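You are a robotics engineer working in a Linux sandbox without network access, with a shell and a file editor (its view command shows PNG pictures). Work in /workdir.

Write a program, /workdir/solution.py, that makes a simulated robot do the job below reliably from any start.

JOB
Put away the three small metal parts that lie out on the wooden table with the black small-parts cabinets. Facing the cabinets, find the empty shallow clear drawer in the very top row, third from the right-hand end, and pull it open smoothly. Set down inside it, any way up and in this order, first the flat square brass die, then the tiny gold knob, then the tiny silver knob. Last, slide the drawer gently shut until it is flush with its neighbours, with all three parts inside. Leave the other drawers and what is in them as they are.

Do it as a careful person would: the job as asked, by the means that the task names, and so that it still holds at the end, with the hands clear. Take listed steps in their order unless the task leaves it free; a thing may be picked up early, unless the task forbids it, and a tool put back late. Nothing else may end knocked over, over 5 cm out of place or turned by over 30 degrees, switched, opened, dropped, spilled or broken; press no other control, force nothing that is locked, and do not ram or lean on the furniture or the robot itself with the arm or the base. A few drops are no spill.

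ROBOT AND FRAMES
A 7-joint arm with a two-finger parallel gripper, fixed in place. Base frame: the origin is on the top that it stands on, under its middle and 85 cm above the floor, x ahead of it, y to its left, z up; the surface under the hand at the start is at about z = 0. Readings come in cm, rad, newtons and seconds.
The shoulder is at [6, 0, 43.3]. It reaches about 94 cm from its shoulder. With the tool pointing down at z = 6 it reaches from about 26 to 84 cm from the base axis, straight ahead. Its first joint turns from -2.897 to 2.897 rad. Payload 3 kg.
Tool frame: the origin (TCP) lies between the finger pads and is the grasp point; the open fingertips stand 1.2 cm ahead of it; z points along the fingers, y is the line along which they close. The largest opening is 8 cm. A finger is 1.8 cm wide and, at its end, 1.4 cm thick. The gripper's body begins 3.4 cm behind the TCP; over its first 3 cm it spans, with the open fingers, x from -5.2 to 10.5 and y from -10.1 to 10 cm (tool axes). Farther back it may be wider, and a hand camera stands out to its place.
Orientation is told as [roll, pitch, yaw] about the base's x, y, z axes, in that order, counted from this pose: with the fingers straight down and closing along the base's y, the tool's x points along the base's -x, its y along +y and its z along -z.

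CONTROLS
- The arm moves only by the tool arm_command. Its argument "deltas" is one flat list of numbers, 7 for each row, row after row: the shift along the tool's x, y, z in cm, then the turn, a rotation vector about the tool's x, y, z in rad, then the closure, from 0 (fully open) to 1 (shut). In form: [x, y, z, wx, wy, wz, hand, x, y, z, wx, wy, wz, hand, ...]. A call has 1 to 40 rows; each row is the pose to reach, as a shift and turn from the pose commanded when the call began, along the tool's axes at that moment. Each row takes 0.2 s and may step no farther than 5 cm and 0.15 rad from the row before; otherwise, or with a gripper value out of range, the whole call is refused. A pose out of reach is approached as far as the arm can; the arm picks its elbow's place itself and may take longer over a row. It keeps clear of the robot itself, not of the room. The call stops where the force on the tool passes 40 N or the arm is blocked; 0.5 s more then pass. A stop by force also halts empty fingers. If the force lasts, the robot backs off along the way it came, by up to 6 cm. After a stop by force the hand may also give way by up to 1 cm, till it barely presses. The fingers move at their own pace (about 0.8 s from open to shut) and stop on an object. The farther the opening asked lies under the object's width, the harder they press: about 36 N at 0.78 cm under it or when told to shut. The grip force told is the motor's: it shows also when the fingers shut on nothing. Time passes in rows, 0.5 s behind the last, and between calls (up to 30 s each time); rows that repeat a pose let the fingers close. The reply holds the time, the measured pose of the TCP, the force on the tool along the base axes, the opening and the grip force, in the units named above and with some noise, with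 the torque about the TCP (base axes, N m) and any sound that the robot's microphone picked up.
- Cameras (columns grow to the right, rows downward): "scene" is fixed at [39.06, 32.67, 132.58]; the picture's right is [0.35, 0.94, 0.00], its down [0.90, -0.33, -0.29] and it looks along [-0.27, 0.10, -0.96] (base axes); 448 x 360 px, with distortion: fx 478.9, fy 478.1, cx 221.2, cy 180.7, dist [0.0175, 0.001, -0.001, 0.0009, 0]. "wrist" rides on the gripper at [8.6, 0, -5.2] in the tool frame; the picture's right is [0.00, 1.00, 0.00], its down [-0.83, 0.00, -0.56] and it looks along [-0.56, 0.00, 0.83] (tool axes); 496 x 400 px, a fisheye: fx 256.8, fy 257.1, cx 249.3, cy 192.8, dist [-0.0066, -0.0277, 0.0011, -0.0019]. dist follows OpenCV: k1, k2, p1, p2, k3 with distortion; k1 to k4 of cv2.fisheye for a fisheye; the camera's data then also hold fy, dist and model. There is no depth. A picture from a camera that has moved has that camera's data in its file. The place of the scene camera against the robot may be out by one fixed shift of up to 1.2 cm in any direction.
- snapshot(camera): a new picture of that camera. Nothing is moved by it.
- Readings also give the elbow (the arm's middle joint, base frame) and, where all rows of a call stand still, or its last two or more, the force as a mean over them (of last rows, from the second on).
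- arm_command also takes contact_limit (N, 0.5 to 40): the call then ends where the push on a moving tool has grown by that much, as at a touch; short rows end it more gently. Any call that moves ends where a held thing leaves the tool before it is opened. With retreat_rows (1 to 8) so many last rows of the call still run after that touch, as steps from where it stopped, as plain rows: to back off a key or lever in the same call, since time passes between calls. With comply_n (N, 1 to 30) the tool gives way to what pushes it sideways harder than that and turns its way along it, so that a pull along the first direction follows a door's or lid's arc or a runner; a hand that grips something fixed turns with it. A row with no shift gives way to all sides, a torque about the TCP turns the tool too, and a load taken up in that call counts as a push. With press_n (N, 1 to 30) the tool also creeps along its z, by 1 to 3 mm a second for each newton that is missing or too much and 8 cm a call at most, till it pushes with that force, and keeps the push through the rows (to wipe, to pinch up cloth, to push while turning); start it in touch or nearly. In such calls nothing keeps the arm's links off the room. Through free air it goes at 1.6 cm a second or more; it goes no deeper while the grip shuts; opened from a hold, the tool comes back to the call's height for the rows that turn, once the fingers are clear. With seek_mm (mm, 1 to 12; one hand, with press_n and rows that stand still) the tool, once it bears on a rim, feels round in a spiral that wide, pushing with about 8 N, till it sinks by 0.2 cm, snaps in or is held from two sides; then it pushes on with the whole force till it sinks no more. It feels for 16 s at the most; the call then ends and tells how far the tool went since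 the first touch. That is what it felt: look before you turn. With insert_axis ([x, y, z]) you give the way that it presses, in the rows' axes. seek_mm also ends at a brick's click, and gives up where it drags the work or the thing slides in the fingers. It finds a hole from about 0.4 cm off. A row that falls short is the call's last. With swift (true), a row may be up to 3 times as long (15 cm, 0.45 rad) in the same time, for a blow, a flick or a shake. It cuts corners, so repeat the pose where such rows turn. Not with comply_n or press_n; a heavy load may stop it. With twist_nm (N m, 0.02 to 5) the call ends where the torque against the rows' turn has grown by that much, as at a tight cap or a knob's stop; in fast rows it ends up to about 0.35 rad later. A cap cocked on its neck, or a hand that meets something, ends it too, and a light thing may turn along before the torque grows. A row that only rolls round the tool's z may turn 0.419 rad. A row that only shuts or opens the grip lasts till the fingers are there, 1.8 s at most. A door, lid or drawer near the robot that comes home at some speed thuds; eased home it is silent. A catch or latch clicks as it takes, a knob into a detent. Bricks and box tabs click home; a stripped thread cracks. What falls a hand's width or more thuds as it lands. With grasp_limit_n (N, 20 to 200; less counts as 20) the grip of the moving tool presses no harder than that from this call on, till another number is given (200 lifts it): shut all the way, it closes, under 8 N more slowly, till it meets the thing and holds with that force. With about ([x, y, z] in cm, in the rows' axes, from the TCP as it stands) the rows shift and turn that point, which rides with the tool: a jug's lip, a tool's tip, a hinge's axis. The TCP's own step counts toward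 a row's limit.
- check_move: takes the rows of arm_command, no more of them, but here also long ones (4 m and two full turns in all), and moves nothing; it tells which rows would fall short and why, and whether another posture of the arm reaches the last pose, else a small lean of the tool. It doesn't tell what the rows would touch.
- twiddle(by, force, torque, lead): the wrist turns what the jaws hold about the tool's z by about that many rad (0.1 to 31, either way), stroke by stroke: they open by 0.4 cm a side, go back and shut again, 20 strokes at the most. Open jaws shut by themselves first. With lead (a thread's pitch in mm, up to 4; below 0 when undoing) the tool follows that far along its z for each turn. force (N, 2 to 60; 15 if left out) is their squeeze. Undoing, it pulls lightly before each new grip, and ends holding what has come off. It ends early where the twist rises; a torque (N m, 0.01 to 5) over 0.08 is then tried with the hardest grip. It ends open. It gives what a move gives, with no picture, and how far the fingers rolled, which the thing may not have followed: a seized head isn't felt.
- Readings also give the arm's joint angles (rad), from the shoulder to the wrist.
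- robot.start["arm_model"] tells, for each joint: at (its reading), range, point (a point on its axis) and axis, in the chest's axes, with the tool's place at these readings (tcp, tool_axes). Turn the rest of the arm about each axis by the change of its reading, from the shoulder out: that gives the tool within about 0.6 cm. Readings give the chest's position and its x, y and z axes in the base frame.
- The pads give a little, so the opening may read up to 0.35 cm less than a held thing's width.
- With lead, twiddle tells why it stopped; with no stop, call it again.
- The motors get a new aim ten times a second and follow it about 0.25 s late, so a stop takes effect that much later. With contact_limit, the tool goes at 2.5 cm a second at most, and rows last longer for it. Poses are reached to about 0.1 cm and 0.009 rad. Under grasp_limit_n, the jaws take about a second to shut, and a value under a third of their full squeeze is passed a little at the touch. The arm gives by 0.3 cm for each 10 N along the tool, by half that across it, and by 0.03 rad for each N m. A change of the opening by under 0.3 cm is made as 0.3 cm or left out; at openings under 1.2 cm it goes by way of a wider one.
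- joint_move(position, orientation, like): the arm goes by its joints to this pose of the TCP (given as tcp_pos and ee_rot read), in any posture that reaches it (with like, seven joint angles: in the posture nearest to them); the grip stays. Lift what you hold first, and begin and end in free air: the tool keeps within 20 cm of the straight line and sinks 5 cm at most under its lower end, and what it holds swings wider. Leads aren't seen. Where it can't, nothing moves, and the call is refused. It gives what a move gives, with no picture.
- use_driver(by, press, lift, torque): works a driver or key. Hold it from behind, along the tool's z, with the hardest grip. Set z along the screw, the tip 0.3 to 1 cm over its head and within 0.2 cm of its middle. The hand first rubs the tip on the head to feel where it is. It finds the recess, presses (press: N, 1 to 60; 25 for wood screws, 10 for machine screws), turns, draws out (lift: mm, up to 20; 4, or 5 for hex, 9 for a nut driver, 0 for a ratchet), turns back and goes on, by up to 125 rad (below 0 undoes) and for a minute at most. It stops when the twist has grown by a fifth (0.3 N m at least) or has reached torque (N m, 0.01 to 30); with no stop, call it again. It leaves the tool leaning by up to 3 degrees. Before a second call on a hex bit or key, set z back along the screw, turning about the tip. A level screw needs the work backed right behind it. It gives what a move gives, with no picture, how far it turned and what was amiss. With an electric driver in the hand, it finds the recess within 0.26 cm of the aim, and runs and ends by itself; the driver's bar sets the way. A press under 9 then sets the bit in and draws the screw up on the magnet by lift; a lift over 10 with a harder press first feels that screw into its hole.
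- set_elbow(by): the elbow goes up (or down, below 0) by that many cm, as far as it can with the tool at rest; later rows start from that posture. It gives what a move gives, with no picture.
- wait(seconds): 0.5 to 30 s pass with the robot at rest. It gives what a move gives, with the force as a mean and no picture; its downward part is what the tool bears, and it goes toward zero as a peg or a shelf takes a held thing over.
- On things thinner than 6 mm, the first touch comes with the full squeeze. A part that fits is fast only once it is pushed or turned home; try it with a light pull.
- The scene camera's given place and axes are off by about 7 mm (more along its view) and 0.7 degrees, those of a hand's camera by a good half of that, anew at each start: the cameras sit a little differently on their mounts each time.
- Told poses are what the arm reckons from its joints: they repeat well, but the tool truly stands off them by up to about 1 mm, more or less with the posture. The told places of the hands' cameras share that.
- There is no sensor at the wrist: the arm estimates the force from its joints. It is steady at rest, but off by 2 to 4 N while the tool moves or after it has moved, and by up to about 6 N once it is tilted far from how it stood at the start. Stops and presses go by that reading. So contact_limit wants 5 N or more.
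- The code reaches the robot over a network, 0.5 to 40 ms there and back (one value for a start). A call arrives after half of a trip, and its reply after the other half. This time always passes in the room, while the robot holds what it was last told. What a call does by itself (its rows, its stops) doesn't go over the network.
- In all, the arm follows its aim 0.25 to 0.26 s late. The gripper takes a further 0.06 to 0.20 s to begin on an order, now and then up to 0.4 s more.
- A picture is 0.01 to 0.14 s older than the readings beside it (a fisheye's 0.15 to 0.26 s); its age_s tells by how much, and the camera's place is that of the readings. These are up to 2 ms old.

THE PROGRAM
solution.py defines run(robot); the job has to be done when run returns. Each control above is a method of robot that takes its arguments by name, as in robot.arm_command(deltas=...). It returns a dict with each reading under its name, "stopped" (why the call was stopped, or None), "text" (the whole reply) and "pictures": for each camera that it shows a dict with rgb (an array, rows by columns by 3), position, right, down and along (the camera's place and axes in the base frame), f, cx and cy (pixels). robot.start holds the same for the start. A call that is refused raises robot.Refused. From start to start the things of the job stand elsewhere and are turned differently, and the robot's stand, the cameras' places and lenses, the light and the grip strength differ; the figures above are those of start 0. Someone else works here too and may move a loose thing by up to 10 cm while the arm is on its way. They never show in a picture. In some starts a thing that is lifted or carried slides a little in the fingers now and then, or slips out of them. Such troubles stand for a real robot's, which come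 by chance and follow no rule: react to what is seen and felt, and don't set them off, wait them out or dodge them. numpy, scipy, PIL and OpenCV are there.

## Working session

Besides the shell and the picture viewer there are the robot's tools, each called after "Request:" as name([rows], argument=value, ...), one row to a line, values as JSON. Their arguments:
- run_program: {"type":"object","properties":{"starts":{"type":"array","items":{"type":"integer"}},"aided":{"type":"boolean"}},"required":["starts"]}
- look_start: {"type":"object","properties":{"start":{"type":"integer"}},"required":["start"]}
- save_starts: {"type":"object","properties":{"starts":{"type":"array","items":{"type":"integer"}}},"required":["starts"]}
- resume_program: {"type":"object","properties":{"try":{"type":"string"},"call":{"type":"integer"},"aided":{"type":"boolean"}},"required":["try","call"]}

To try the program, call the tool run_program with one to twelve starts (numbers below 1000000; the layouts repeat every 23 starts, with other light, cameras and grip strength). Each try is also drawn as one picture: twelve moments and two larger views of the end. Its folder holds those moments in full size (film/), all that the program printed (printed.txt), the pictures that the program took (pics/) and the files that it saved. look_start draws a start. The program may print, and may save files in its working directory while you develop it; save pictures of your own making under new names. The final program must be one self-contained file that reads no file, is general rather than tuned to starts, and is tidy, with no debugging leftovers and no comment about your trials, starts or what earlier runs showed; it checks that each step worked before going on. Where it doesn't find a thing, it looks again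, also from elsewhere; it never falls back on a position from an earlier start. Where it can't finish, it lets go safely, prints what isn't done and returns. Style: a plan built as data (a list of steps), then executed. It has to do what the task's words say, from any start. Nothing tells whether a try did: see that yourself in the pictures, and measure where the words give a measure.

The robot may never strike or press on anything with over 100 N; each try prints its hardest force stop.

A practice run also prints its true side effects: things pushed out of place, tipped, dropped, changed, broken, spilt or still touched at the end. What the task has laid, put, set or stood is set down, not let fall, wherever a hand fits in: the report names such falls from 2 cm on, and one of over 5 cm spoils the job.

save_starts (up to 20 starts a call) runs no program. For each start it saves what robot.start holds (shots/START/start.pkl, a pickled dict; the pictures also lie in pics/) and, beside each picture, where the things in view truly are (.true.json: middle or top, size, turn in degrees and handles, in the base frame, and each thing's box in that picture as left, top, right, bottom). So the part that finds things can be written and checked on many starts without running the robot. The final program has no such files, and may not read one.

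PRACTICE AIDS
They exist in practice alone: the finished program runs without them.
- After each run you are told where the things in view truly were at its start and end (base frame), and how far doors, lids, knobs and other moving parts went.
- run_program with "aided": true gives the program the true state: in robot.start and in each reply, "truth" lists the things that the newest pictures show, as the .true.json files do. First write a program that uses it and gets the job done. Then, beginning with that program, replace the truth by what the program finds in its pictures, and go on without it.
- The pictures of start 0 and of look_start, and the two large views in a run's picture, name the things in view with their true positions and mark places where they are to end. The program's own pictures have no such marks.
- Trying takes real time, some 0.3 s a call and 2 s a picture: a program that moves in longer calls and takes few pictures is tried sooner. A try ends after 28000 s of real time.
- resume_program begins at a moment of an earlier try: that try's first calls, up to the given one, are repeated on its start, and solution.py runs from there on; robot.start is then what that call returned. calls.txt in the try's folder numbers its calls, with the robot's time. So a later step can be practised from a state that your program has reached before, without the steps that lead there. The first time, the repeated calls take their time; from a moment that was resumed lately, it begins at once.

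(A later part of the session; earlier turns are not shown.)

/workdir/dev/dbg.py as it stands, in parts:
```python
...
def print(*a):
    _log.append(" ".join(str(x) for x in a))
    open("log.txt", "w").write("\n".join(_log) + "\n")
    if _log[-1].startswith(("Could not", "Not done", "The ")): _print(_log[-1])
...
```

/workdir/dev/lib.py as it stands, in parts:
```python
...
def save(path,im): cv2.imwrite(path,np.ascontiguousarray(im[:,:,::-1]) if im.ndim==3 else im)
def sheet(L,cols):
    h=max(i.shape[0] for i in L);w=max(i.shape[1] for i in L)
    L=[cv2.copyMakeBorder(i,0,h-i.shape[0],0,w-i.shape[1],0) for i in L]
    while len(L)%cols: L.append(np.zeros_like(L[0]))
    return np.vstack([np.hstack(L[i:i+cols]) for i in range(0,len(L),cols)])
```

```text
truly, at the start (base frame, cm): third top second small parts cabinet drawer middle [-6.6, 49.2, 54.9], slid to 0.0 (shut 0.0, open 12.5); brass die middle [25.9, 25.3, 0.6], turned -48.0 degrees; lid knob middle [26.3, 41.4, 1.1], turned -50.0 degrees; lid knob middle [29.7, 20.9, 1.1], turned -100.0 degrees; third top left small parts cabinet drawer middle [-13.5, 42.4, 54.9], slid to 0.0 (shut 0.0, open 12.5); fourth top right small parts cabinet drawer middle [-24.7, 31.1, 54.9], slid to 0.0 (shut 0.0, open 12.5); third second left small parts cabinet drawer middle [-13.5, 42.4, 47.6], slid to 0.0 (shut 0.0, open 12.5); third second second small parts cabinet drawer middle [-6.6, 49.2, 47.6], slid to 0.0 (shut 0.0, open 12.5); third top third small parts cabinet drawer middle [0.2, 56.1, 54.9], slid to 0.0 (shut 0.0, open 12.5); fourth second right small parts cabinet drawer middle [-24.7, 31.1, 47.6], slid to 0.0 (shut 0.0, open 12.5); third third left small parts cabinet drawer middle [-13.5, 42.4, 40.3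], slid to 0.0 (shut 0.0, open 12.5); third second third small parts cabinet drawer middle [0.2, 56.1, 47.6], slid to 0.0 (shut 0.0, open 12.5); third third second small parts cabinet drawer middle [-6.6, 49.2, 40.3], slid to 0.0 (shut 0.0, open 12.5); fourth third right small parts cabinet drawer middle [-24.7, 31.1, 40.3], slid to 0.0 (shut 0.0, open 12.5); third top right small parts cabinet drawer middle [7.1, 63.0, 54.9], slid to 0.0 (shut 0.0, open 12.5); third third third small parts cabinet drawer middle [0.2, 56.1, 40.3], slid to 0.0 (shut 0.0, open 12.5)
truly, at the end (base frame, cm): third top second small parts cabinet drawer middle [-6.6, 49.2, 54.9], slid to 0.0 (shut 0.0, open 12.5); brass die middle [25.9, 25.3, 0.6], turned -48.0 degrees; lid knob middle [26.3, 41.4, 1.1], turned -50.0 degrees; lid knob middle [29.7, 20.9, 1.1], turned -100.0 degrees; satin lining middle [36.1, 37.0, 0.1], its own corners [[36.5, 47.1, 0.1], [26.5, 37.6, 0.1], [35.6, 27.4, 0.1], [45.6, 36.9, 0.2]], 100% lying open; box hinge leaf middle [0.6, 55.7, 23.1], turned to 0.0 degrees (shut 0.0, open 150.0); top third small parts cabinet drawer middle [0.2, 56.1, 24.8], slid to 0.0 (shut 0.0, open 12.5); third bottom third small parts cabinet drawer middle [0.2, 56.1, 33.0], slid to 0.0 (shut 0.0, open 12.5); box hinge middle [-0.2, 56.5, 23.4], turned -135.0 degrees; top second small parts cabinet drawer middle [-6.6, 49.2, 24.8], slid to 0.0 (shut 0.0, open 12.5); third bottom second small parts cabinet drawer middle [-6.6, 49.2, 33.0], slid to -0.0 (shut 0.0, open 12.5); box hinge leaf middle [0.6, 55.7, 15.8], turned to 0.0 degrees (shut 0.0, open 150.0); second third small parts cabinet drawer middle [0.2, 56.1, 17.5], slid to 0.0 (shut 0.0, open 12.5); third third third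 small parts cabinet drawer middle [0.2, 56.1, 40.3], slid to 0.0 (shut 0.0, open 12.5); top right small parts cabinet drawer middle [7.1, 63.0, 24.8], slid to 0.0 (shut 0.0, open 12.5); third bottom right small parts cabinet drawer middle [7.1, 63.0, 33.0], slid to 0.0 (shut 0.0, open 12.5)
truly, parts that move: third top second small parts cabinet drawer slides from 0 (shut) to 125 (open) mm: 0 at the start, 0 to 0 on the way, 0 at the end; third top left small parts cabinet drawer slides from 0 (shut) to 125 (open) mm: 0 at the start, 0 to 0 on the way, 0 at the end; fourth top right small parts cabinet drawer slides from 0 (shut) to 125 (open) mm: 0 at the start, 0 to 0 on the way, 0 at the end; third second left small parts cabinet drawer slides from 0 (shut) to 125 (open) mm: 0 at the start, 0 to 0 on the way, -0 at the end; third second second small parts cabinet drawer slides from 0 (shut) to 125 (open) mm: 0 at the start, 0 to 0 on the way, 0 at the end; third top third small parts cabinet drawer slides from 0 (shut) to 125 (open) mm: 0 at the start, 0 to 0 on the way, 0 at the end; fourth second right small parts cabinet drawer slides from 0 (shut) to 125 (open) mm: 0 at the start, 0 to 0 on the way, 0 at the end; third third left small parts cabinet drawer slides from 0 (shut) to 125 (open) mm: 0 at the start, 0 to 0 on the way, 0 at the end
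Could not look the table over: the grid of drawers is not recognised.
Could not look the table over: the grid of drawers is not recognised.
Not done: look the table over; make sure that the gold knob is within reach; make sure that the silver knob is within reach; pull the drawer open; put the brass die into the drawer; put the gold knob into the drawer; put the silver knob into the drawer; slide the drawer shut.

start 304: the program ran to its end; ended at 201 s after 115 calls; force stops 0; side effects: none; picture: runs/046_start304/film.png
truly, at the start (base frame, cm): third top second small parts cabinet drawer middle [50.2, 39.5, 54.9], slid to 0.0 (shut 0.0, open 12.5); brass die middle [33.5, 1.0, 0.6], turned 45.0 degrees; lid knob middle [54.0, -6.8, 1.1], turned -155.0 degrees; lid knob middle [53.4, 2.6, 1.1], turned -31.0 degrees; fourth top right small parts cabinet drawer middle [24.6, 39.5, 54.9], slid to 0.0 (shut 0.0, open 12.5); third top left small parts cabinet drawer middle [40.5, 39.5, 54.9], slid to 0.0 (shut 0.0, open 12.5); fourth top third small parts cabinet drawer middle [14.9, 39.5, 54.9], slid to 0.0 (shut 0.0, open 12.5); fourth second right small parts cabinet drawer middle [24.6, 39.5, 47.6], slid to 0.0 (shut 0.0, open 12.5); third second left small parts cabinet drawer middle [40.5, 39.5, 47.6], slid to 0.0 (shut 0.0, open 12.5); fourth top second small parts cabinet drawer middle [5.2, 39.5, 54.9], slid to 0.0 (shut 0.0, open 12.5); fourth second third small parts cabinet drawer middle [14.9, 39.5, 47.6], slid to 0.0 (shut 0.0, open 12.5); third second second small parts cabinet drawer middle [50.2, 39.5, 47.6], slid to 0.0 (shut 0.0, open 12.5); fourth third right small parts cabinet drawer middle [24.6, 39.5, 40.3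], slid to 0.0 (shut 0.0, open 12.5); third top third small parts cabinet drawer middle [59.9, 39.5, 54.9], slid to 0.0 (shut 0.0, open 12.5); fourth second second small parts cabinet drawer middle [5.2, 39.5, 47.6], slid to 0.0 (shut 0.0, open 12.5); third third left small parts cabinet drawer middle [40.5, 39.5, 40.3], slid to 0.0 (shut 0.0, open 12.5)
truly, at the end (base frame, cm): third top second small parts cabinet drawer middle [50.2, 39.5, 54.9], slid to -0.0 (shut 0.0, open 12.5); third top third small parts cabinet drawer middle [59.9, 39.5, 54.9], slid to 0.0 (shut 0.0, open 12.5); third top left small parts cabinet drawer middle [40.5, 39.5, 54.9], slid to 0.0 (shut 0.0, open 12.5); third second second small parts cabinet drawer middle [50.2, 39.5, 47.6], slid to 0.0 (shut 0.0, open 12.5); third second third small parts cabinet drawer middle [59.9, 39.5, 47.6], slid to 0.0 (shut 0.0, open 12.5); third second left small parts cabinet drawer middle [40.5, 39.5, 47.6], slid to 0.0 (shut 0.0, open 12.5); third top right small parts cabinet drawer middle [69.6, 39.5, 54.9], slid to 0.0 (shut 0.0, open 12.5); third third second small parts cabinet drawer middle [50.2, 39.5, 40.3], slid to 0.0 (shut 0.0, open 12.5); third third third small parts cabinet drawer middle [59.9, 39.5, 40.3], slid to 0.0 (shut 0.0, open 12.5); third third left small parts cabinet drawer middle [40.5, 39.5, 40.3], slid to 0.0 (shut 0.0, open 12.5); third second right small parts cabinet drawer middle [69.6, 39.5, 47.6], slid to 0.0 (shut 0.0, open 12.5); fourth top right small parts cabinet drawer middle [24.6, 39.5, 54.9], slid to 0.0 (shut 0.0, open 12.5); third third right small parts cabinet drawer middle [69.6, 39.5, 40.3], slid to 0.0 (shut 0.0, open 12.5); third bottom second small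 parts cabinet drawer middle [50.2, 39.5, 33.0], slid to 0.0 (shut 0.0, open 12.5); fourth second right small parts cabinet drawer middle [24.6, 39.5, 47.6], slid to 0.0 (shut 0.0, open 12.5); third bottom third small parts cabinet drawer middle [59.9, 39.5, 33.0], slid to 0.0 (shut 0.0, open 12.5)
truly, parts that move: third top second small parts cabinet drawer slides from 0 (shut) to 125 (open) mm: 0 at the start, 0 to 122.8 on the way, -0 at the end; fourth top right small parts cabinet drawer slides from 0 (shut) to 125 (open) mm: 0 at the start, 0 to 0 on the way, 0 at the end; third top left small parts cabinet drawer slides from 0 (shut) to 125 (open) mm: 0 at the start, 0 to 0 on the way, 0 at the end; fourth top third small parts cabinet drawer slides from 0 (shut) to 125 (open) mm: 0 at the start, 0 to 0 on the way, 0 at the end; fourth second right small parts cabinet drawer slides from 0 (shut) to 125 (open) mm: 0 at the start, 0 to 0 on the way, 0 at the end; third second left small parts cabinet drawer slides from 0 (shut) to 125 (open) mm: 0 at the start, 0 to 0 on the way, 0 at the end; fourth top second small parts cabinet drawer slides from 0 (shut) to 125 (open) mm: 0 at the start, 0 to 0 on the way, 0 at the end; fourth second third small parts cabinet drawer slides from 0 (shut) to 125 (open) mm: 0 at the start, 0 to 0 on the way, 0 at the end
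The three parts are in the drawer, and it is shut.

start 305: the program ran to its end; ended at 148 s after 114 calls; force stops 0; side effects: none; picture: runs/046_start305/film.png
truly, at the start (base frame, cm): third top second small parts cabinet drawer middle [30.2, 39.5, 54.9], slid to 0.0 (shut 0.0, open 12.5); brass die middle [20.9, -5.5, 0.6], turned 18.0 degrees; lid knob middle [39.7, 11.7, 1.1], turned -146.0 degrees; fourth top right small parts cabinet drawer middle [4.6, 39.5, 54.9], slid to 0.0 (shut 0.0, open 12.5); third top left small parts cabinet drawer middle [20.5, 39.5, 54.9], slid to 0.0 (shut 0.0, open 12.5); fourth top third small parts cabinet drawer middle [-5.1, 39.5, 54.9], slid to 0.0 (shut 0.0, open 12.5); fourth second right small parts cabinet drawer middle [4.6, 39.5, 47.6], slid to 0.0 (shut 0.0, open 12.5); fourth top second small parts cabinet drawer middle [-14.8, 39.5, 54.9], slid to 0.0 (shut 0.0, open 12.5); third second left small parts cabinet drawer middle [20.5, 39.5, 47.6], slid to 0.0 (shut 0.0, open 12.5); fourth second third small parts cabinet drawer middle [-5.1, 39.5, 47.6], slid to 0.0 (shut 0.0, open 12.5); third second second small parts cabinet drawer middle [30.2, 39.5, 47.6], slid to 0.0 (shut 0.0, open 12.5); fourth second second small parts cabinet drawer middle [-14.8, 39.5, 47.6], slid to 0.0 (shut 0.0, open 12.5); fourth third right small parts cabinet drawer middle [4.6, 39.5, 40.3], slid to 0.0 (shut 0.0, open 12.5); third top third small parts cabinet drawer middle [39.9, 39.5, 54.9], slid to 0.0 (shut 0.0, open 12.5); third third left small parts cabinet drawer middle [20.5, 39.5, 40.3], slid to 0.0 (shut 0.0, open 12.5); fourth third third small parts cabinet drawer middle [-5.1, 39.5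, 40.3], slid to 0.0 (shut 0.0, open 12.5)
truly, at the end (base frame, cm): third top second small parts cabinet drawer middle [30.2, 39.5, 54.9], slid to 0.0 (shut 0.0, open 12.5); brass die middle [20.9, -5.5, 0.6], turned 18.0 degrees; lid knob middle [39.7, 11.7, 1.1], turned -146.0 degrees; third bottom right small parts cabinet drawer middle [49.6, 39.5, 33.0], slid to 0.0 (shut 0.0, open 12.5); third third right small parts cabinet drawer middle [49.6, 39.5, 40.3], slid to 0.0 (shut 0.0, open 12.5); top right small parts cabinet drawer middle [49.6, 39.5, 24.8], slid to 0.0 (shut 0.0, open 12.5); third bottom third small parts cabinet drawer middle [39.9, 39.5, 33.0], slid to 0.0 (shut 0.0, open 12.5); lid knob middle [39.9, 39.6, 32.4], turned 180.0 degrees; third third third small parts cabinet drawer middle [39.9, 39.5, 40.3], slid to 0.0 (shut 0.0, open 12.5); top third small parts cabinet drawer middle [39.9, 39.5, 24.8], slid to 0.0 (shut 0.0, open 12.5); box hinge leaf middle [39.9, 39.0, 23.1], turned to 0.0 degrees (shut 0.0, open 150.0); third second right small parts cabinet drawer middle [49.6, 39.5, 47.6], slid to 0.0 (shut 0.0, open 12.5); box hinge middle [39.9, 40.0, 23.4], turned 180.0 degrees; second right small parts cabinet drawer middle [49.6, 39.5, 17.5], slid to 0.0 (shut 0.0, open 12.5); third second third small parts cabinet drawer middle [39.9, 39.5, 47.6], slid to 0.0 (shut 0.0, open 12.5); second third small parts cabinet drawer middle [39.9, 39.5, 17.5], slid to 0.0 (shut 0.0, open 12.5)
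truly, parts that move: third top second small parts cabinet drawer slides from 0 (shut) to 125 (open) mm: 0 at the start, 0 to 0 on the way, 0 at the end; fourth top right small parts cabinet drawer slides from 0 (shut) to 125 (open) mm: 0 at the start, 0 to 0 on the way, 0 at the end; third top left small parts cabinet drawer slides from 0 (shut) to 125 (open) mm: 0 at the start, 0 to 0 on the way, 0 at the end; fourth top third small parts cabinet drawer slides from 0 (shut) to 125 (open) mm: 0 at the start, 0 to 0 on the way, 0 at the end; fourth second right small parts cabinet drawer slides from 0 (shut) to 125 (open) mm: 0 at the start, 0 to 0 on the way, 0 at the end; fourth top second small parts cabinet drawer slides from 0 (shut) to 125 (open) mm: 0 at the start, 0 to 0 on the way, 0 at the end; third second left small parts cabinet drawer slides from 0 (shut) to 125 (open) mm: 0 at the start, 0 to 0 on the way, 0 at the end; fourth second third small parts cabinet drawer slides from 0 (shut) to 125 (open) mm: 0 at the start, 0 to 0 on the way, 0 at the end
Could not make sure that the silver knob is within reach: the silver knob lies out of the hand's reach.
Could not make sure that the silver knob is within reach: the silver knob lies out of the hand's reach.
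Not done: make sure that the silver knob is within reach; pull the drawer open; put the brass die into the drawer; put the gold knob into the drawer; put the silver knob into the drawer; slide the drawer shut.

start 306: the program ran to its end; ended at 238 s after 172 calls; force stops 0; side effects: box knob on the floor; picture: runs/046_start306/film.png
truly, at the start (base frame, cm): third top second small parts cabinet drawer middle [30.2, 39.5, 54.9], slid to 0.0 (shut 0.0, open 12.5); brass die middle [37.0, 8.9, 0.6], turned 156.0 degrees; lid knob middle [11.1, -8.1, 1.1], turned 27.0 degrees; lid knob middle [16.1, 4.2, 1.1], turned 61.0 degrees; third top third small parts cabinet drawer middle [39.9, 39.5, 54.9], slid to 0.0 (shut 0.0, open 12.5); third top left small parts cabinet drawer middle [20.5, 39.5, 54.9], slid to 0.0 (shut 0.0, open 12.5); third second second small parts cabinet drawer middle [30.2, 39.5, 47.6], slid to 0.0 (shut 0.0, open 12.5); third top right small parts cabinet drawer middle [49.6, 39.5, 54.9], slid to 0.0 (shut 0.0, open 12.5); third second third small parts cabinet drawer middle [39.9, 39.5, 47.6], slid to 0.0 (shut 0.0, open 12.5); third second left small parts cabinet drawer middle [20.5, 39.5, 47.6], slid to 0.0 (shut 0.0, open 12.5); third second right small parts cabinet drawer middle [49.6, 39.5, 47.6], slid to 0.0 (shut 0.0, open 12.5); third third second small parts cabinet drawer middle [30.2, 39.5, 40.3], slid to 0.0 (shut 0.0, open 12.5); fourth top right small parts cabinet drawer middle [4.6, 39.5, 54.9], slid to 0.0 (shut 0.0, open 12.5); third third third small parts cabinet drawer middle [39.9, 39.5, 40.3], slid to 0.0 (shut 0.0, open 12.5); third third left small parts cabinet drawer middle [20.5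, 39.5, 40.3], slid to 0.0 (shut 0.0, open 12.5); third third right small parts cabinet drawer middle [49.6, 39.5, 40.3], slid to 0.0 (shut 0.0, open 12.5)
truly, at the end (base frame, cm): third top second small parts cabinet drawer middle [30.2, 39.5, 54.9], slid to 0.0 (shut 0.0, open 12.5); brass die middle [37.9, 2.0, 0.6], turned 180.0 degrees; lid knob middle [25.6, -103.7, -84.2], turned -33.0 degrees; lid knob middle [16.1, 4.2, 1.1], turned 61.0 degrees; third bottom right small parts cabinet drawer middle [49.6, 39.5, 33.0], slid to 0.0 (shut 0.0, open 12.5); third third right small parts cabinet drawer middle [49.6, 39.5, 40.3], slid to 0.0 (shut 0.0, open 12.5); top right small parts cabinet drawer middle [49.6, 39.5, 24.8], slid to 0.0 (shut 0.0, open 12.5); third bottom third small parts cabinet drawer middle [39.9, 39.5, 33.0], slid to 0.0 (shut 0.0, open 12.5); lid knob middle [39.9, 39.6, 32.4], turned 180.0 degrees; third third third small parts cabinet drawer middle [39.9, 39.5, 40.3], slid to 0.0 (shut 0.0, open 12.5); top third small parts cabinet drawer middle [39.9, 39.5, 24.8], slid to 0.0 (shut 0.0, open 12.5); box hinge leaf middle [39.9, 39.0, 23.1], turned to 0.0 degrees (shut 0.0, open 150.0); third second right small parts cabinet drawer middle [49.6, 39.5, 47.6], slid to 0.0 (shut 0.0, open 12.5); box hinge middle [39.9, 40.0, 23.4], turned 180.0 degrees; second right small parts cabinet drawer middle [49.6, 39.5, 17.5], slid to 0.0 (shut 0.0, open 12.5); third second third small parts cabinet drawer middle [39.9, 39.5, 47.6], slid to 0.0 (shut 0.0, open 12.5)
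truly, parts that move: third top second small parts cabinet drawer slides from 0 (shut) to 125 (open) mm: 0 at the start, 0 to 0 on the way, 0 at the end; third top third small parts cabinet drawer slides from 0 (shut) to 125 (open) mm: 0 at the start, 0 to 0 on the way, 0 at the end; third top left small parts cabinet drawer slides from 0 (shut) to 125 (open) mm: 0 at the start, 0 to 0 on the way, 0 at the end; third second second small parts cabinet drawer slides from 0 (shut) to 125 (open) mm: 0 at the start, 0 to 0 on the way, 0 at the end; third top right small parts cabinet drawer slides from 0 (shut) to 125 (open) mm: 0 at the start, 0 to 0 on the way, 0 at the end; third second third small parts cabinet drawer slides from 0 (shut) to 125 (open) mm: 0 at the start, 0 to 0 on the way, 0 at the end; third second left small parts cabinet drawer slides from 0 (shut) to 125 (open) mm: 0 at the start, 0 to 0 on the way, 0 at the end; third second right small parts cabinet drawer slides from 0 (shut) to 125 (open) mm: 0 at the start, 0 to 0 on the way, 0 at the end
Could not make sure that the gold knob is within reach: the gold knob is nowhere in sight.
Could not make sure that the gold knob is within reach: the gold knob is nowhere in sight.
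Not done: make sure that the gold knob is within reach; make sure that the silver knob is within reach; pull the drawer open; put the brass die into the drawer; put the gold knob into the drawer; put the silver knob into the drawer; slide the drawer shut.

start 307: the program ran to its end; ended at 222 s after 134 calls; force stops 0; side effects: none; picture: runs/046_start307/film.png
truly, at the start (base frame, cm): third top second small parts cabinet drawer middle [0.5, 56.3, 54.9], slid to 0.0 (shut 0.0, open 12.5); brass die middle [26.4, 14.3, 0.6], turned -153.0 degrees; third top second small parts cabinet drawer inside top [0.3, 56.4, 53.2], turned 45.0 degrees; lid knob middle [33.2, 27.5, 1.1], turned 159.0 degrees; lid knob middle [21.8, 36.4, 1.1], turned -163.0 degrees; third top left small parts cabinet drawer middle [-6.4, 49.5, 54.9], slid to 0.0 (shut 0.0, open 12.5); third top third small parts cabinet drawer middle [7.3, 63.2, 54.9], slid to 0.0 (shut 0.0, open 12.5); third second second small parts cabinet drawer middle [0.5, 56.3, 47.6], slid to 0.0 (shut 0.0, open 12.5); third second left small parts cabinet drawer middle [-6.4, 49.5, 47.6], slid to 0.0 (shut 0.0, open 12.5); third top right small parts cabinet drawer middle [14.2, 70.0, 54.9], slid to 0.0 (shut 0.0, open 12.5); third second third small parts cabinet drawer middle [7.3, 63.2, 47.6], slid to 0.0 (shut 0.0, open 12.5); fourth top right small parts cabinet drawer middle [-17.6, 38.2, 54.9], slid to 0.0 (shut 0.0, open 12.5)
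truly, at the end (base frame, cm): third top second small parts cabinet drawer middle [0.5, 56.3, 54.9], slid to -0.0 (shut 0.0, open 12.5); third top left small parts cabinet drawer middle [-6.4, 49.5, 54.9], slid to 0.0 (shut 0.0, open 12.5); third top third small parts cabinet drawer middle [7.3, 63.2, 54.9], slid to 0.0 (shut 0.0, open 12.5); third second second small parts cabinet drawer middle [0.5, 56.3, 47.6], slid to 0.0 (shut 0.0, open 12.5); third second left small parts cabinet drawer middle [-6.4, 49.5, 47.6], slid to 0.0 (shut 0.0, open 12.5); third second third small parts cabinet drawer middle [7.3, 63.2, 47.6], slid to 0.0 (shut 0.0, open 12.5); third top right small parts cabinet drawer middle [14.2, 70.0, 54.9], slid to 0.0 (shut 0.0, open 12.5); third third second small parts cabinet drawer middle [0.5, 56.3, 40.3], slid to 0.0 (shut 0.0, open 12.5); third third left small parts cabinet drawer middle [-6.4, 49.5, 40.3], slid to 0.0 (shut 0.0, open 12.5); third third third small parts cabinet drawer middle [7.3, 63.2, 40.3], slid to 0.0 (shut 0.0, open 12.5); third second right small parts cabinet drawer middle [14.2, 70.0, 47.6], slid to 0.0 (shut 0.0, open 12.5); fourth top right small parts cabinet drawer middle [-17.6, 38.2, 54.9], slid to 0.0 (shut 0.0, open 12.5); third third right small parts cabinet drawer middle [14.2, 70.0, 40.3], slid to 0.0 (shut 0.0, open 12.5); third bottom second small parts cabinet drawer middle [0.5, 56.3, 33.0], slid to 0.0 (shut 0.0, open 12.5); fourth second right small parts cabinet drawer middle [-17.6, 38.2, 47.6], slid to 0.0 (shut 0.0, open 12.5); third bottom left small parts cabinet drawer middle [-6.4, 49.5, 33.0], slid to 0.0 (shut 0.0, open 12.5)
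truly, parts that move: third top second small parts cabinet drawer slides from 0 (shut) to 125 (open) mm: 0 at the start, 0 to 123.6 on the way, -0 at the end; third top left small parts cabinet drawer slides from 0 (shut) to 125 (open) mm: 0 at the start, 0 to 0 on the way, 0 at the end; third top third small parts cabinet drawer slides from 0 (shut) to 125 (open) mm: 0 at the start, 0 to 0 on the way, 0 at the end; third second second small parts cabinet drawer slides from 0 (shut) to 125 (open) mm: 0 at the start, 0 to 0 on the way, 0 at the end; third second left small parts cabinet drawer slides from 0 (shut) to 125 (open) mm: 0 at the start, 0 to 0 on the way, 0 at the end; third top right small parts cabinet drawer slides from 0 (shut) to 125 (open) mm: 0 at the start, 0 to 0 on the way, 0 at the end; third second third small parts cabinet drawer slides from 0 (shut) to 125 (open) mm: 0 at the start, 0 to 0 on the way, 0 at the end; fourth top right small parts cabinet drawer slides from 0 (shut) to 125 (open) mm: 0 at the start, 0 to 0 on the way, 0 at the end
The three parts are in the drawer, and it is shut.

start 308: the program ran to its end; ended at 201 s after 119 calls; force stops 0; side effects: none; picture: runs/046_start308/film.png
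truly, at the start (base frame, cm): third top second small parts cabinet drawer middle [7.5, 63.4, 54.9], slid to 0.0 (shut 0.0, open 12.5); brass die middle [20.9, 33.4, 0.6], turned -98.0 degrees; lid knob middle [22.2, 19.2, 1.1], turned 56.0 degrees; lid knob middle [19.9, 14.1, 1.1], turned -69.0 degrees; third top left small parts cabinet drawer middle [0.7, 56.5, 54.9], slid to 0.0 (shut 0.0, open 12.5); third top third small parts cabinet drawer middle [14.4, 70.2, 54.9], slid to 0.0 (shut 0.0, open 12.5); third second second small parts cabinet drawer middle [7.5, 63.4, 47.6], slid to 0.0 (shut 0.0, open 12.5); third second left small parts cabinet drawer middle [0.7, 56.5, 47.6], slid to 0.0 (shut 0.0, open 12.5); third second third small parts cabinet drawer middle [14.4, 70.2, 47.6], slid to 0.0 (shut 0.0, open 12.5); third top right small parts cabinet drawer middle [21.2, 77.1, 54.9], slid to 0.0 (shut 0.0, open 12.5); third third second small parts cabinet drawer middle [7.5, 63.4, 40.3], slid to 0.0 (shut 0.0, open 12.5); third third left small parts cabinet drawer middle [0.7, 56.5, 40.3], slid to 0.0 (shut 0.0, open 12.5); fourth second right small parts cabinet drawer middle [-10.6, 45.3, 47.6], slid to 0.0 (shut 0.0, open 12.5); third second right small parts cabinet drawer middle [21.2, 77.1, 47.6], slid to 0.0 (shut 0.0, open 12.5); third third third small parts cabinet drawer middle [14.4, 70.2, 40.3], slid to 0.0 (shut 0.0, open 12.5); fourth third right small parts cabinet drawer middle [-10.6, 45.3, 40.3], slid to 0.0 (shut 0.0, open 12.5)
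truly, at the end (base frame, cm): third top second small parts cabinet drawer middle [7.5, 63.4, 54.9], slid to -0.0 (shut 0.0, open 12.5); lid knob middle [11.2, 59.5, 54.3], turned 138.0 degrees; third top left small parts cabinet drawer middle [0.7, 56.5, 54.9], slid to 0.0 (shut 0.0, open 12.5); third top third small parts cabinet drawer middle [14.4, 70.2, 54.9], slid to 0.0 (shut 0.0, open 12.5); third second second small parts cabinet drawer middle [7.5, 63.4, 47.6], slid to 0.0 (shut 0.0, open 12.5); third second left small parts cabinet drawer middle [0.7, 56.5, 47.6], slid to 0.0 (shut 0.0, open 12.5); third second third small parts cabinet drawer middle [14.4, 70.2, 47.6], slid to 0.0 (shut 0.0, open 12.5); third top right small parts cabinet drawer middle [21.2, 77.1, 54.9], slid to 0.0 (shut 0.0, open 12.5); third third second small parts cabinet drawer middle [7.5, 63.4, 40.3], slid to 0.0 (shut 0.0, open 12.5); third third left small parts cabinet drawer middle [0.7, 56.5, 40.3], slid to 0.0 (shut 0.0, open 12.5); third third third small parts cabinet drawer middle [14.4, 70.2, 40.3], slid to 0.0 (shut 0.0, open 12.5); third second right small parts cabinet drawer middle [21.2, 77.1, 47.6], slid to 0.0 (shut 0.0, open 12.5); fourth top right small parts cabinet drawer middle [-10.6, 45.3, 54.9], slid to 0.0 (shut 0.0, open 12.5); third third right small parts cabinet drawer middle [21.2, 77.1, 40.3], slid to 0.0 (shut 0.0, open 12.5); third bottom second small parts cabinet drawer middle [7.5, 63.4, 33.0], slid to 0.0 (shut 0.0, open 12.5); fourth second right small parts cabinet drawer middle [-10.6, 45.3, 47.6], slid to 0.0 (shut 0.0, open 12.5)
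truly, parts that move: third top second small parts cabinet drawer slides from 0 (shut) to 125 (open) mm: 0 at the start, 0 to 122.6 on the way, -0 at the end; third top left small parts cabinet drawer slides from 0 (shut) to 125 (open) mm: 0 at the start, 0 to 0 on the way, 0 at the end; third top third small parts cabinet drawer slides from 0 (shut) to 125 (open) mm: 0 at the start, 0 to 0 on the way, 0 at the end; third second second small parts cabinet drawer slides from 0 (shut) to 125 (open) mm: 0 at the start, 0 to 0 on the way, 0 at the end; third second left small parts cabinet drawer slides from 0 (shut) to 125 (open) mm: 0 at the start, 0 to 0 on the way, 0 at the end; third second third small parts cabinet drawer slides from 0 (shut) to 125 (open) mm: 0 at the start, 0 to 0 on the way, 0 at the end; third top right small parts cabinet drawer slides from 0 (shut) to 125 (open) mm: 0 at the start, 0 to 0 on the way, 0 at the end; third third second small parts cabinet drawer slides from 0 (shut) to 125 (open) mm: 0 at the start, 0 to 0 on the way, 0 at the end
The three parts are in the drawer, and it is shut.

start 309: the program ran to its end; ended at 196 s after 118 calls; force stops 0; side effects: none; picture: runs/046_start309/film.png
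truly, at the start (base frame, cm): third top second small parts cabinet drawer middle [7.5, 63.4, 54.9], slid to 0.0 (shut 0.0, open 12.5); brass die middle [52.3, 39.3, 0.6], turned -44.0 degrees; lid knob middle [31.7, 42.4, 1.1], turned -14.0 degrees; lid knob middle [31.6, 20.3, 1.1], turned 111.0 degrees; fourth top right small parts cabinet drawer middle [-10.6, 45.3, 54.9], slid to 0.0 (shut 0.0, open 12.5); third top left small parts cabinet drawer middle [0.7, 56.5, 54.9], slid to 0.0 (shut 0.0, open 12.5); fourth top third small parts cabinet drawer middle [-17.4, 38.4, 54.9], slid to 0.0 (shut 0.0, open 12.5); fourth second right small parts cabinet drawer middle [-10.6, 45.3, 47.6], slid to 0.0 (shut 0.0, open 12.5); third second left small parts cabinet drawer middle [0.7, 56.5, 47.6], slid to 0.0 (shut 0.0, open 12.5); fourth second third small parts cabinet drawer middle [-17.4, 38.4, 47.6], slid to 0.0 (shut 0.0, open 12.5); fourth top second small parts cabinet drawer middle [-24.3, 31.6, 54.9], slid to 0.0 (shut 0.0, open 12.5); fourth third right small parts cabinet drawer middle [-10.6, 45.3, 40.3], slid to 0.0 (shut 0.0, open 12.5); third second second small parts cabinet drawer middle [7.5, 63.4, 47.6], slid to 0.0 (shut 0.0, open 12.5); third third left small parts cabinet drawer middle [0.7, 56.5, 40.3], slid to 0.0 (shut 0.0, open 12.5); fourth third third small parts cabinet drawer middle [-17.4, 38.4, 40.3], slid to 0.0 (shut 0.0, open 12.5); fourth second second small parts cabinet drawer middle [-24.3, 31.6, 47.6], slid to 0.0 (shut 0.0, open 12.5)
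truly, at the end (base frame, cm): third top second small parts cabinet drawer middle [7.5, 63.4, 54.9], slid to -0.0 (shut 0.0, open 12.5); brass die middle [7.8, 63.6, 53.8], turned -137.0 degrees; third top third small parts cabinet drawer middle [14.4, 70.2, 54.9], slid to 0.0 (shut 0.0, open 12.5); third top left small parts cabinet drawer middle [0.7, 56.5, 54.9], slid to 0.0 (shut 0.0, open 12.5); lid knob middle [14.3, 70.4, 54.3], turned -135.0 degrees; third second second small parts cabinet drawer middle [7.5, 63.4, 47.6], slid to 0.0 (shut 0.0, open 12.5); third second third small parts cabinet drawer middle [14.4, 70.2, 47.6], slid to 0.0 (shut 0.0, open 12.5); third second left small parts cabinet drawer middle [0.7, 56.5, 47.6], slid to 0.0 (shut 0.0, open 12.5); third top right small parts cabinet drawer middle [21.2, 77.1, 54.9], slid to 0.0 (shut 0.0, open 12.5); third third second small parts cabinet drawer middle [7.5, 63.4, 40.3], slid to 0.0 (shut 0.0, open 12.5); third third third small parts cabinet drawer middle [14.4, 70.2, 40.3], slid to 0.0 (shut 0.0, open 12.5); third third left small parts cabinet drawer middle [0.7, 56.5, 40.3], slid to 0.0 (shut 0.0, open 12.5); third second right small parts cabinet drawer middle [21.2, 77.1, 47.6], slid to 0.0 (shut 0.0, open 12.5); fourth top right small parts cabinet drawer middle [-10.6, 45.3, 54.9], slid to 0.0 (shut 0.0, open 12.5); third third right small parts cabinet drawer middle [21.2, 77.1, 40.3], slid to 0.0 (shut 0.0, open 12.5); third bottom second small parts cabinet drawer middle [7.5, 63.4, 33.0], slid to 0.0 (shut 0.0, open 12.5)
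truly, parts that move: third top second small parts cabinet drawer slides from 0 (shut) to 125 (open) mm: 0 at the start, 0 to 122.9 on the way, -0 at the end; fourth top right small parts cabinet drawer slides from 0 (shut) to 125 (open) mm: 0 at the start, 0 to 0 on the way, 0 at the end; third top left small parts cabinet drawer slides from 0 (shut) to 125 (open) mm: 0 at the start, 0 to 0 on the way, 0 at the end; fourth top third small parts cabinet drawer slides from 0 (shut) to 125 (open) mm: 0 at the start, 0 to 0 on the way, 0 at the end; fourth second right small parts cabinet drawer slides from 0 (shut) to 125 (open) mm: 0 at the start, 0 to 0 on the way, 0 at the end; third second left small parts cabinet drawer slides from 0 (shut) to 125 (open) mm: 0 at the start, 0 to 0 on the way, 0 at the end; fourth second third small parts cabinet drawer slides from 0 (shut) to 125 (open) mm: 0 at the start, 0 to 0 on the way, 0 at the end; fourth top second small parts cabinet drawer slides from 0 (shut) to 125 (open) mm: 0 at the start, 0 to 0 on the way, 0 at the end
The three parts are in the drawer, and it is shut.

start 310: the program ran to its end; ended at 204 s after 121 calls; force stops 0; side effects: none; picture: runs/046_start310/film.png
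truly, at the start (base frame, cm): third top second small parts cabinet drawer middle [0.5, 56.3, 54.9], slid to 0.0 (shut 0.0, open 12.5); brass die middle [29.5, 23.5, 0.6], turned 129.0 degrees; lid knob middle [35.9, 38.0, 1.1], turned -49.0 degrees; lid knob middle [19.4, 22.3, 1.1], turned -65.0 degrees; third top third small parts cabinet drawer middle [7.3, 63.2, 54.9], slid to 0.0 (shut 0.0, open 12.5); third top left small parts cabinet drawer middle [-6.4, 49.5, 54.9], slid to 0.0 (shut 0.0, open 12.5); third top right small parts cabinet drawer middle [14.2, 70.0, 54.9], slid to 0.0 (shut 0.0, open 12.5); third second second small parts cabinet drawer middle [0.5, 56.3, 47.6], slid to 0.0 (shut 0.0, open 12.5); third second third small parts cabinet drawer middle [7.3, 63.2, 47.6], slid to 0.0 (shut 0.0, open 12.5); third second left small parts cabinet drawer middle [-6.4, 49.5, 47.6], slid to 0.0 (shut 0.0, open 12.5); third second right small parts cabinet drawer middle [14.2, 70.0, 47.6], slid to 0.0 (shut 0.0, open 12.5); third third second small parts cabinet drawer middle [0.5, 56.3, 40.3], slid to 0.0 (shut 0.0, open 12.5); third third third small parts cabinet drawer middle [7.3, 63.2, 40.3], slid to 0.0 (shut 0.0, open 12.5)
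truly, at the end (base frame, cm): third top second small parts cabinet drawer middle [0.5, 56.3, 54.9], slid to 0.0 (shut 0.0, open 12.5); third top third small parts cabinet drawer middle [7.3, 63.2, 54.9], slid to 0.0 (shut 0.0, open 12.5); third top left small parts cabinet drawer middle [-6.4, 49.5, 54.9], slid to 0.0 (shut 0.0, open 12.5); third second second small parts cabinet drawer middle [0.5, 56.3, 47.6], slid to 0.0 (shut 0.0, open 12.5); third second third small parts cabinet drawer middle [7.3, 63.2, 47.6], slid to 0.0 (shut 0.0, open 12.5); third second left small parts cabinet drawer middle [-6.4, 49.5, 47.6], slid to 0.0 (shut 0.0, open 12.5); third top right small parts cabinet drawer middle [14.2, 70.0, 54.9], slid to 0.0 (shut 0.0, open 12.5); third third second small parts cabinet drawer middle [0.5, 56.3, 40.3], slid to 0.0 (shut 0.0, open 12.5); third third third small parts cabinet drawer middle [7.3, 63.2, 40.3], slid to 0.0 (shut 0.0, open 12.5); third third left small parts cabinet drawer middle [-6.4, 49.5, 40.3], slid to 0.0 (shut 0.0, open 12.5); third second right small parts cabinet drawer middle [14.2, 70.0, 47.6], slid to 0.0 (shut 0.0, open 12.5); fourth top right small parts cabinet drawer middle [-17.6, 38.2, 54.9], slid to 0.0 (shut 0.0, open 12.5); third third right small parts cabinet drawer middle [14.2, 70.0, 40.3], slid to 0.0 (shut 0.0, open 12.5); third bottom second small parts cabinet drawer middle [0.5, 56.3, 33.0], slid to 0.0 (shut 0.0, open 12.5); fourth second right small parts cabinet drawer middle [-17.6, 38.2, 47.6], slid to 0.0 (shut 0.0, open 12.5); third bottom third small parts cabinet drawer middle [7.3, 63.2, 33.0], slid to 0.0 (shut 0.0, open 12.5)
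truly, parts that move: third top second small parts cabinet drawer slides from 0 (shut) to 125 (open) mm: 0 at the start, 0 to 123.3 on the way, 0 at the end; third top third small parts cabinet drawer slides from 0 (shut) to 125 (open) mm: 0 at the start, 0 to 0 on the way, 0 at the end; third top left small parts cabinet drawer slides from 0 (shut) to 125 (open) mm: 0 at the start, 0 to 0 on the way, 0 at the end; third top right small parts cabinet drawer slides from 0 (shut) to 125 (open) mm: 0 at the start, 0 to 0 on the way, 0 at the end; third second second small parts cabinet drawer slides from 0 (shut) to 125 (open) mm: 0 at the start, 0 to 0 on the way, 0 at the end; third second third small parts cabinet drawer slides from 0 (shut) to 125 (open) mm: 0 at the start, 0 to 0 on the way, 0 at the end; third second left small parts cabinet drawer slides from 0 (shut) to 125 (open) mm: 0 at the start, 0 to 0 on the way, 0 at the end; third second right small parts cabinet drawer slides from 0 (shut) to 125 (open) mm: 0 at the start, 0 to 0 on the way, 0 at the end
The three parts are in the drawer, and it is shut.
```

```bash
cd /workdir; cut -c1-230 runs/046_start303/log.txt | head -30; cat src/e_cabinet.py; python3 - <<'E'
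import sys; sys.path.insert(0,'dev')
from lib import *
import glob
fs=sorted(glob.glob('/workdir/runs/046_start303/pics/*.png')); print(fs)
save('/tmp/s.png',sheet([cv2.resize(cv2.imread(f)[...,::-1],(496,400)) for f in fs[:6]],3))
E
```

```text
  ! 13.1 the arm was blocked (forearm on something outside); the commanded pose is now the measured one [-0.93 35.51 38.27] 7.99
mismatch [ 1.49  0.22 -0.12  2.22  0.71  2.01 -0.95] [-0.05 -0.02 -0.    0.02  0.05 -0.01  0.12]
  ! 14.1 the arm was blocked (forearm on something outside); the commanded pose is now the measured one [-0.63 35.38 38.12] 7.99
  ! 15.0 the arm was blocked (forearm on something outside); the commanded pose is now the measured one [-0.47 35.32 38.1 ] 7.99
  ! 15.8 the arm was blocked (forearm on something outside); the commanded pose is now the measured one [-0.4  35.26 38.11] 7.99
  ! 16.7 the arm was blocked (forearm on something outside); the commanded pose is now the measured one [-0.36 35.24 38.14] 7.99
  ! 17.6 the arm was blocked (forearm on something outside); the commanded pose is now the measured one [-0.29 35.22 38.14] 7.99
  ! 18.5 the arm was blocked (forearm on something outside); the commanded pose is now the measured one [-0.24 35.23 38.15] 7.99
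mismatch [ 1.53  0.22 -0.16  2.22  0.72  2.01 -0.95] [-0.11 -0.02  0.05  0.01  0.01 -0.01  0.03]
  ! 19.4 the arm was blocked (forearm on something outside); the commanded pose is now the measured one [-0.15 35.21 38.11] 7.99
mismatch [ 1.53  0.22 -0.16  2.22  0.72  2.01 -0.95] [-0.11 -0.02  0.06  0.01  0.   -0.01  0.02]
  ! 20.3 the arm was blocked (forearm on something outside); the commanded pose is now the measured one [-0.09 35.22 38.04] 7.99
mismatch [ 1.53  0.22 -0.16  2.22  0.72  2.01 -0.95] [-0.12 -0.02  0.06  0.01  0.   -0.02  0.02]
  ! 21.4 the arm was blocked (forearm on something outside); the commanded pose is now the measured one [ 0.32 35.49 37.08] 7.99
mismatch [ 1.5   0.05  0.08  2.41  0.43  1.34 -0.09] [-0.08  0.14 -0.18 -0.18  0.27  0.6  -0.76]
  ! 23.2 the arm was blocked; the commanded pose is now the measured one [ 1.19 34.62 36.91] 7.99
mismatch [ 1.5   0.05  0.08  2.41  0.43  1.34 -0.09] [-0.09  0.1  -0.19 -0.14  0.24  0.56 -0.71]
  ! 24.3 the arm was blocked; the commanded pose is now the measured one [ 0.71 34.68 35.05] 7.99
mismatch [ 1.5   0.05  0.08  2.41  0.43  1.34 -0.09] [-0.06  0.08 -0.17 -0.12  0.2   0.46 -0.57]
  ! 26.0 the arm was blocked; the commanded pose is now the measured one [ 1.63 34.09 35.27] 7.99
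mismatch [ 1.44  0.05  0.14  2.42  0.42  1.34 -0.08] [-0.01  0.05 -0.24 -0.1   0.17  0.45 -0.54]
  ! 27.0 the arm was blocked (forearm on something outside); the commanded pose is now the measured one [ 1.36 34.23 34.13] 7.99
mismatch [ 1.44  0.05  0.14  2.42  0.42  1.34 -0.08] [ 0.01  0.05 -0.23 -0.09  0.14  0.39 -0.46]
  ! 28.0 the arm was blocked (hand on something outside); the commanded pose is now the measured one [ 1.5  34.38 33.59] 7.99
mismatch [ 1.44  0.05  0.14  2.42  0.42  1.34 -0.08] [ 0.01  0.04 -0.23 -0.08  0.14  0.35 -0.43]
  ! 29.0 the force on the tool passed its limit at 55 N (the readings are from after the stop); the commanded pose is now the measured one [ 1.62 34.5  33.04] 7.99
mismatch [ 1.62  0.05 -0.03  2.41  0.43  1.34 -0.09] [-0.17  0.01 -0.05 -0.04  0.13  0.27 -0.42]
  ! 30.1 the force on the tool passed its limit at 53 N (the readings are from after the stop); the commanded pose is now the measured one [ 1.67 34.59 32.21] 7.99
mismatch [ 1.62  0.05 -0.03  2.41  0.43  1.34 -0.09] [-0.16 -0.01 -0.04 -0.01  0.12  0.21 -0.37]
  ! 31.1 the force on the tool passed its limit at 45 N (the readings are from after the stop); the commanded pose is now the measured one [ 1.64 34.71 31.56] 7.99


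# ---------------------------------------------------------------- finding the cabinets

# Odds of a dark, a wooden and a grey pixel on: the background, the table, a cabinet's shell, its front.
SURFACE_ODDS = np.log([[0.15, 0.08, 0.77], [0.05, 0.87, 0.08], [0.92, 0.03, 0.05], [0.20, 0.10, 0.70]])


def sorted_pixels(picture, q):
    """Rays of a spread of pixels off the robot, and whether each is dark (0), wooden (1) or grey (2)."""
    height, width = picture.rgb.shape[:2]
    pixels = np.stack(np.meshgrid(np.arange(4, width, 5), np.arange(4, height, 5)), -1).reshape(-1, 2)
    pixels = pixels[picture.shows(pixels)]
    rays = picture.rays(pixels)
    free = picture.past_robot(picture.position + 500 * rays, q)
    pixels, rays = pixels[free], rays[free]
    colour = cv2.blur(picture.rgb.astype(np.float32), (5, 5))[pixels[:, 1], pixels[:, 0]] + 4
    light = colour.mean(1) / np.percentile(colour.mean(1), 85)
    warmth = np.log(colour[:, 0] / colour[:, 2])
    wooden = warmth > np.percentile(warmth[light > 0.6], 15) + 0.2
    return rays, np.where(light < 0.27, 0, np.where(wooden, 1, 2))


def locate_roughly(views):
    """The cabinet frame that explains the pictures best, and how much better than no furniture."""
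    rng = np.random.default_rng(0)
    samples = []
    for picture, q in views:
        rays, kinds = sorted_pixels(picture, q)
        order = rng.permutation(len(kinds))
        gain = (SURFACE_ODDS - SURFACE_ODDS[0])[:, kinds[order]]
        samples.append((picture.position, rays[order].astype(np.float32), gain))

    def fit(yaw, stands, count):
        """Mean gain in odds for each place of the robot's base in the cabinet frame."""
        axes, total = turn([0, 0, yaw]), 0
        for position, rays, gain in samples:
            origin = (position @ axes + np.c_[stands, np.zeros(len(stands))])[:, None]
            local = rays[:count] @ axes
            surface = np.isfinite(box_entry(origin, local, TABLE[0] * (1, 1, 0.1), TABLE[1])[0]).astype(int)
            nearest = np.inf
            for box in CABINETS:
                distance, face = box_entry(origin, local, *box)
                surface = np.where(distance < nearest, 2 + (face == 1), surface)
                nearest = np.minimum(nearest, distance)
            total = total + gain[surface, np.arange(len(local))].mean(1)
        return total / len(samples)

    stands = np.array(list(itertools.product(np.arange(-65, 31, 5.0), np.arange(-42, -17, 8.0))))
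    trials = []
    for yaw in np.arange(0, 2 * np.pi, 0.13):
        gains = fit(yaw, stands, 500)
        trials.append((gains.max(), *stands[gains.argmax()], yaw * 40))
    fits = [minimize(lambda x: -fit(x[2] / 40, x[None, :2], 6000)[0], guess[1:], method="Nelder-Mead",
                     options={"initial_simplex": guess[1:] + 3 * np.eye(4, 3), "xatol": 0.1, "fatol": 1e-3})
            for guess in sorted(trials)[-3:]]
    best = min(fits, key=lambda result: result.fun)
    yaw = best.x[2] / 40
    x, y, _ = -turn([0, 0, yaw]) @ (*best.x[:2], 0)
    return Frame(x, y, yaw), -best.fun


def find_bars(picture, cabinet, reach):
    """Where pieces of the dark bars between the drawers show: (pixel, point on the bar, its direction)."""
    across, found = np.array([1.0, 0, 0]), []
    pieces = ([((x, BAR_DEPTH, z), across, UP, 1.6) for x in UPRIGHT_BARS for z in ROWS]
              + [((x, BAR_DEPTH, z), UP, across, 2.8) for z in LEVEL_BARS for x in COLUMNS])
    grey = picture.rgb.astype(np.float32).mean(2)
    eye = cabinet.to_local(picture.position)
    offsets = np.arange(-reach - 1.2, reach + 1.21, 0.05)
    for point, normal, along, half in pieces:
        point = np.array(point)
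        grid = cabinet.to_base(point + offsets[:, None] * normal + np.linspace(-half, half, 13)[:, None, None] * along)
        pixels = picture.project(grid)
        if not picture.shows(pixels).all() or np.linalg.norm(pixels[6, 20] - pixels[6, 0]) < 3:
            continue
        profile = picture.sample(grey, grid).mean(0)
        k = 24 + profile[24:-24].argmin()
        sides = [profile[k::-1], profile[k:]]
        light = [np.percentile(side, 80) for side in sides]
        if profile[k] > 0.7 * min(light):
            continue
        edges = []
        for side, level in zip(sides, profile[k] + 0.55 * (np.array(light) - profile[k])):
            i = np.argmax(side > level)
            edges.append(0.05 * np.interp(level, side[i - 1:i + 1], [i - 1, i]))
        if not 0.5 < sum(edges) < 1.9:
            continue
        offset = offsets[k] + (edges[1] - edges[0]) / 2
        if along is UP:  # the drawers' sides show through their fronts and shift the bar toward the viewer
            offset -= 0.14 * np.tanh((eye[0] - point[0]) / -eye[1] / 0.08)
        found.append((picture.project(cabinet.to_base(point + offset * normal)), point, along))
    return found


def locate_exactly(cabinet, shots, mount):
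    """Fit the cabinet frame and the hand camera's mount to the bars seen in several hand pictures.

    Returns both, and the number of bar pieces that agree with the fit.
    """
    x = np.r_[cabinet.pose, mount]
    for reach in (2.0, 1.0, 0.6):
        seen = [(shot, find_bars(Picture(shot, x[3:]), Frame(*x[:3]), reach)) for shot in shots]
        seen = [(shot, *map(np.array, zip(*bars))) for shot, bars in seen if bars]
        if not seen:
            return cabinet, mount, 0

        def misses(x):
            frame, parts = Frame(*x[:3]), []
            for shot, pixels, points, directions in seen:
                picture = Picture(shot, x[3:])
                planes = unit(np.cross(frame.to_base(points) - picture.position, directions @ frame.axes.T))
                parts.append((planes * picture.rays(pixels)).sum(1) * picture.focal[0])
            return np.concatenate(parts + [x[3:6] * 1.5, x[6:] * 60])

        fit = least_squares(misses, x, loss="soft_l1", f_scale=0.4)
        x = fit.x
    return Frame(*x[:3]), x[3:], int((abs(fit.fun[:-6]) < 0.8).sum())
['/workdir/runs/046_start303/pics/000_scene.png', '/workdir/runs/046_start303/pics/000_wrist.png', '/workdir/runs/046_start303/pics/007_wrist.png', '/workdir/runs/046_start303/pics/068_wrist.png', '/workdir/runs/046_start303/pics/120_wrist.png']
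```

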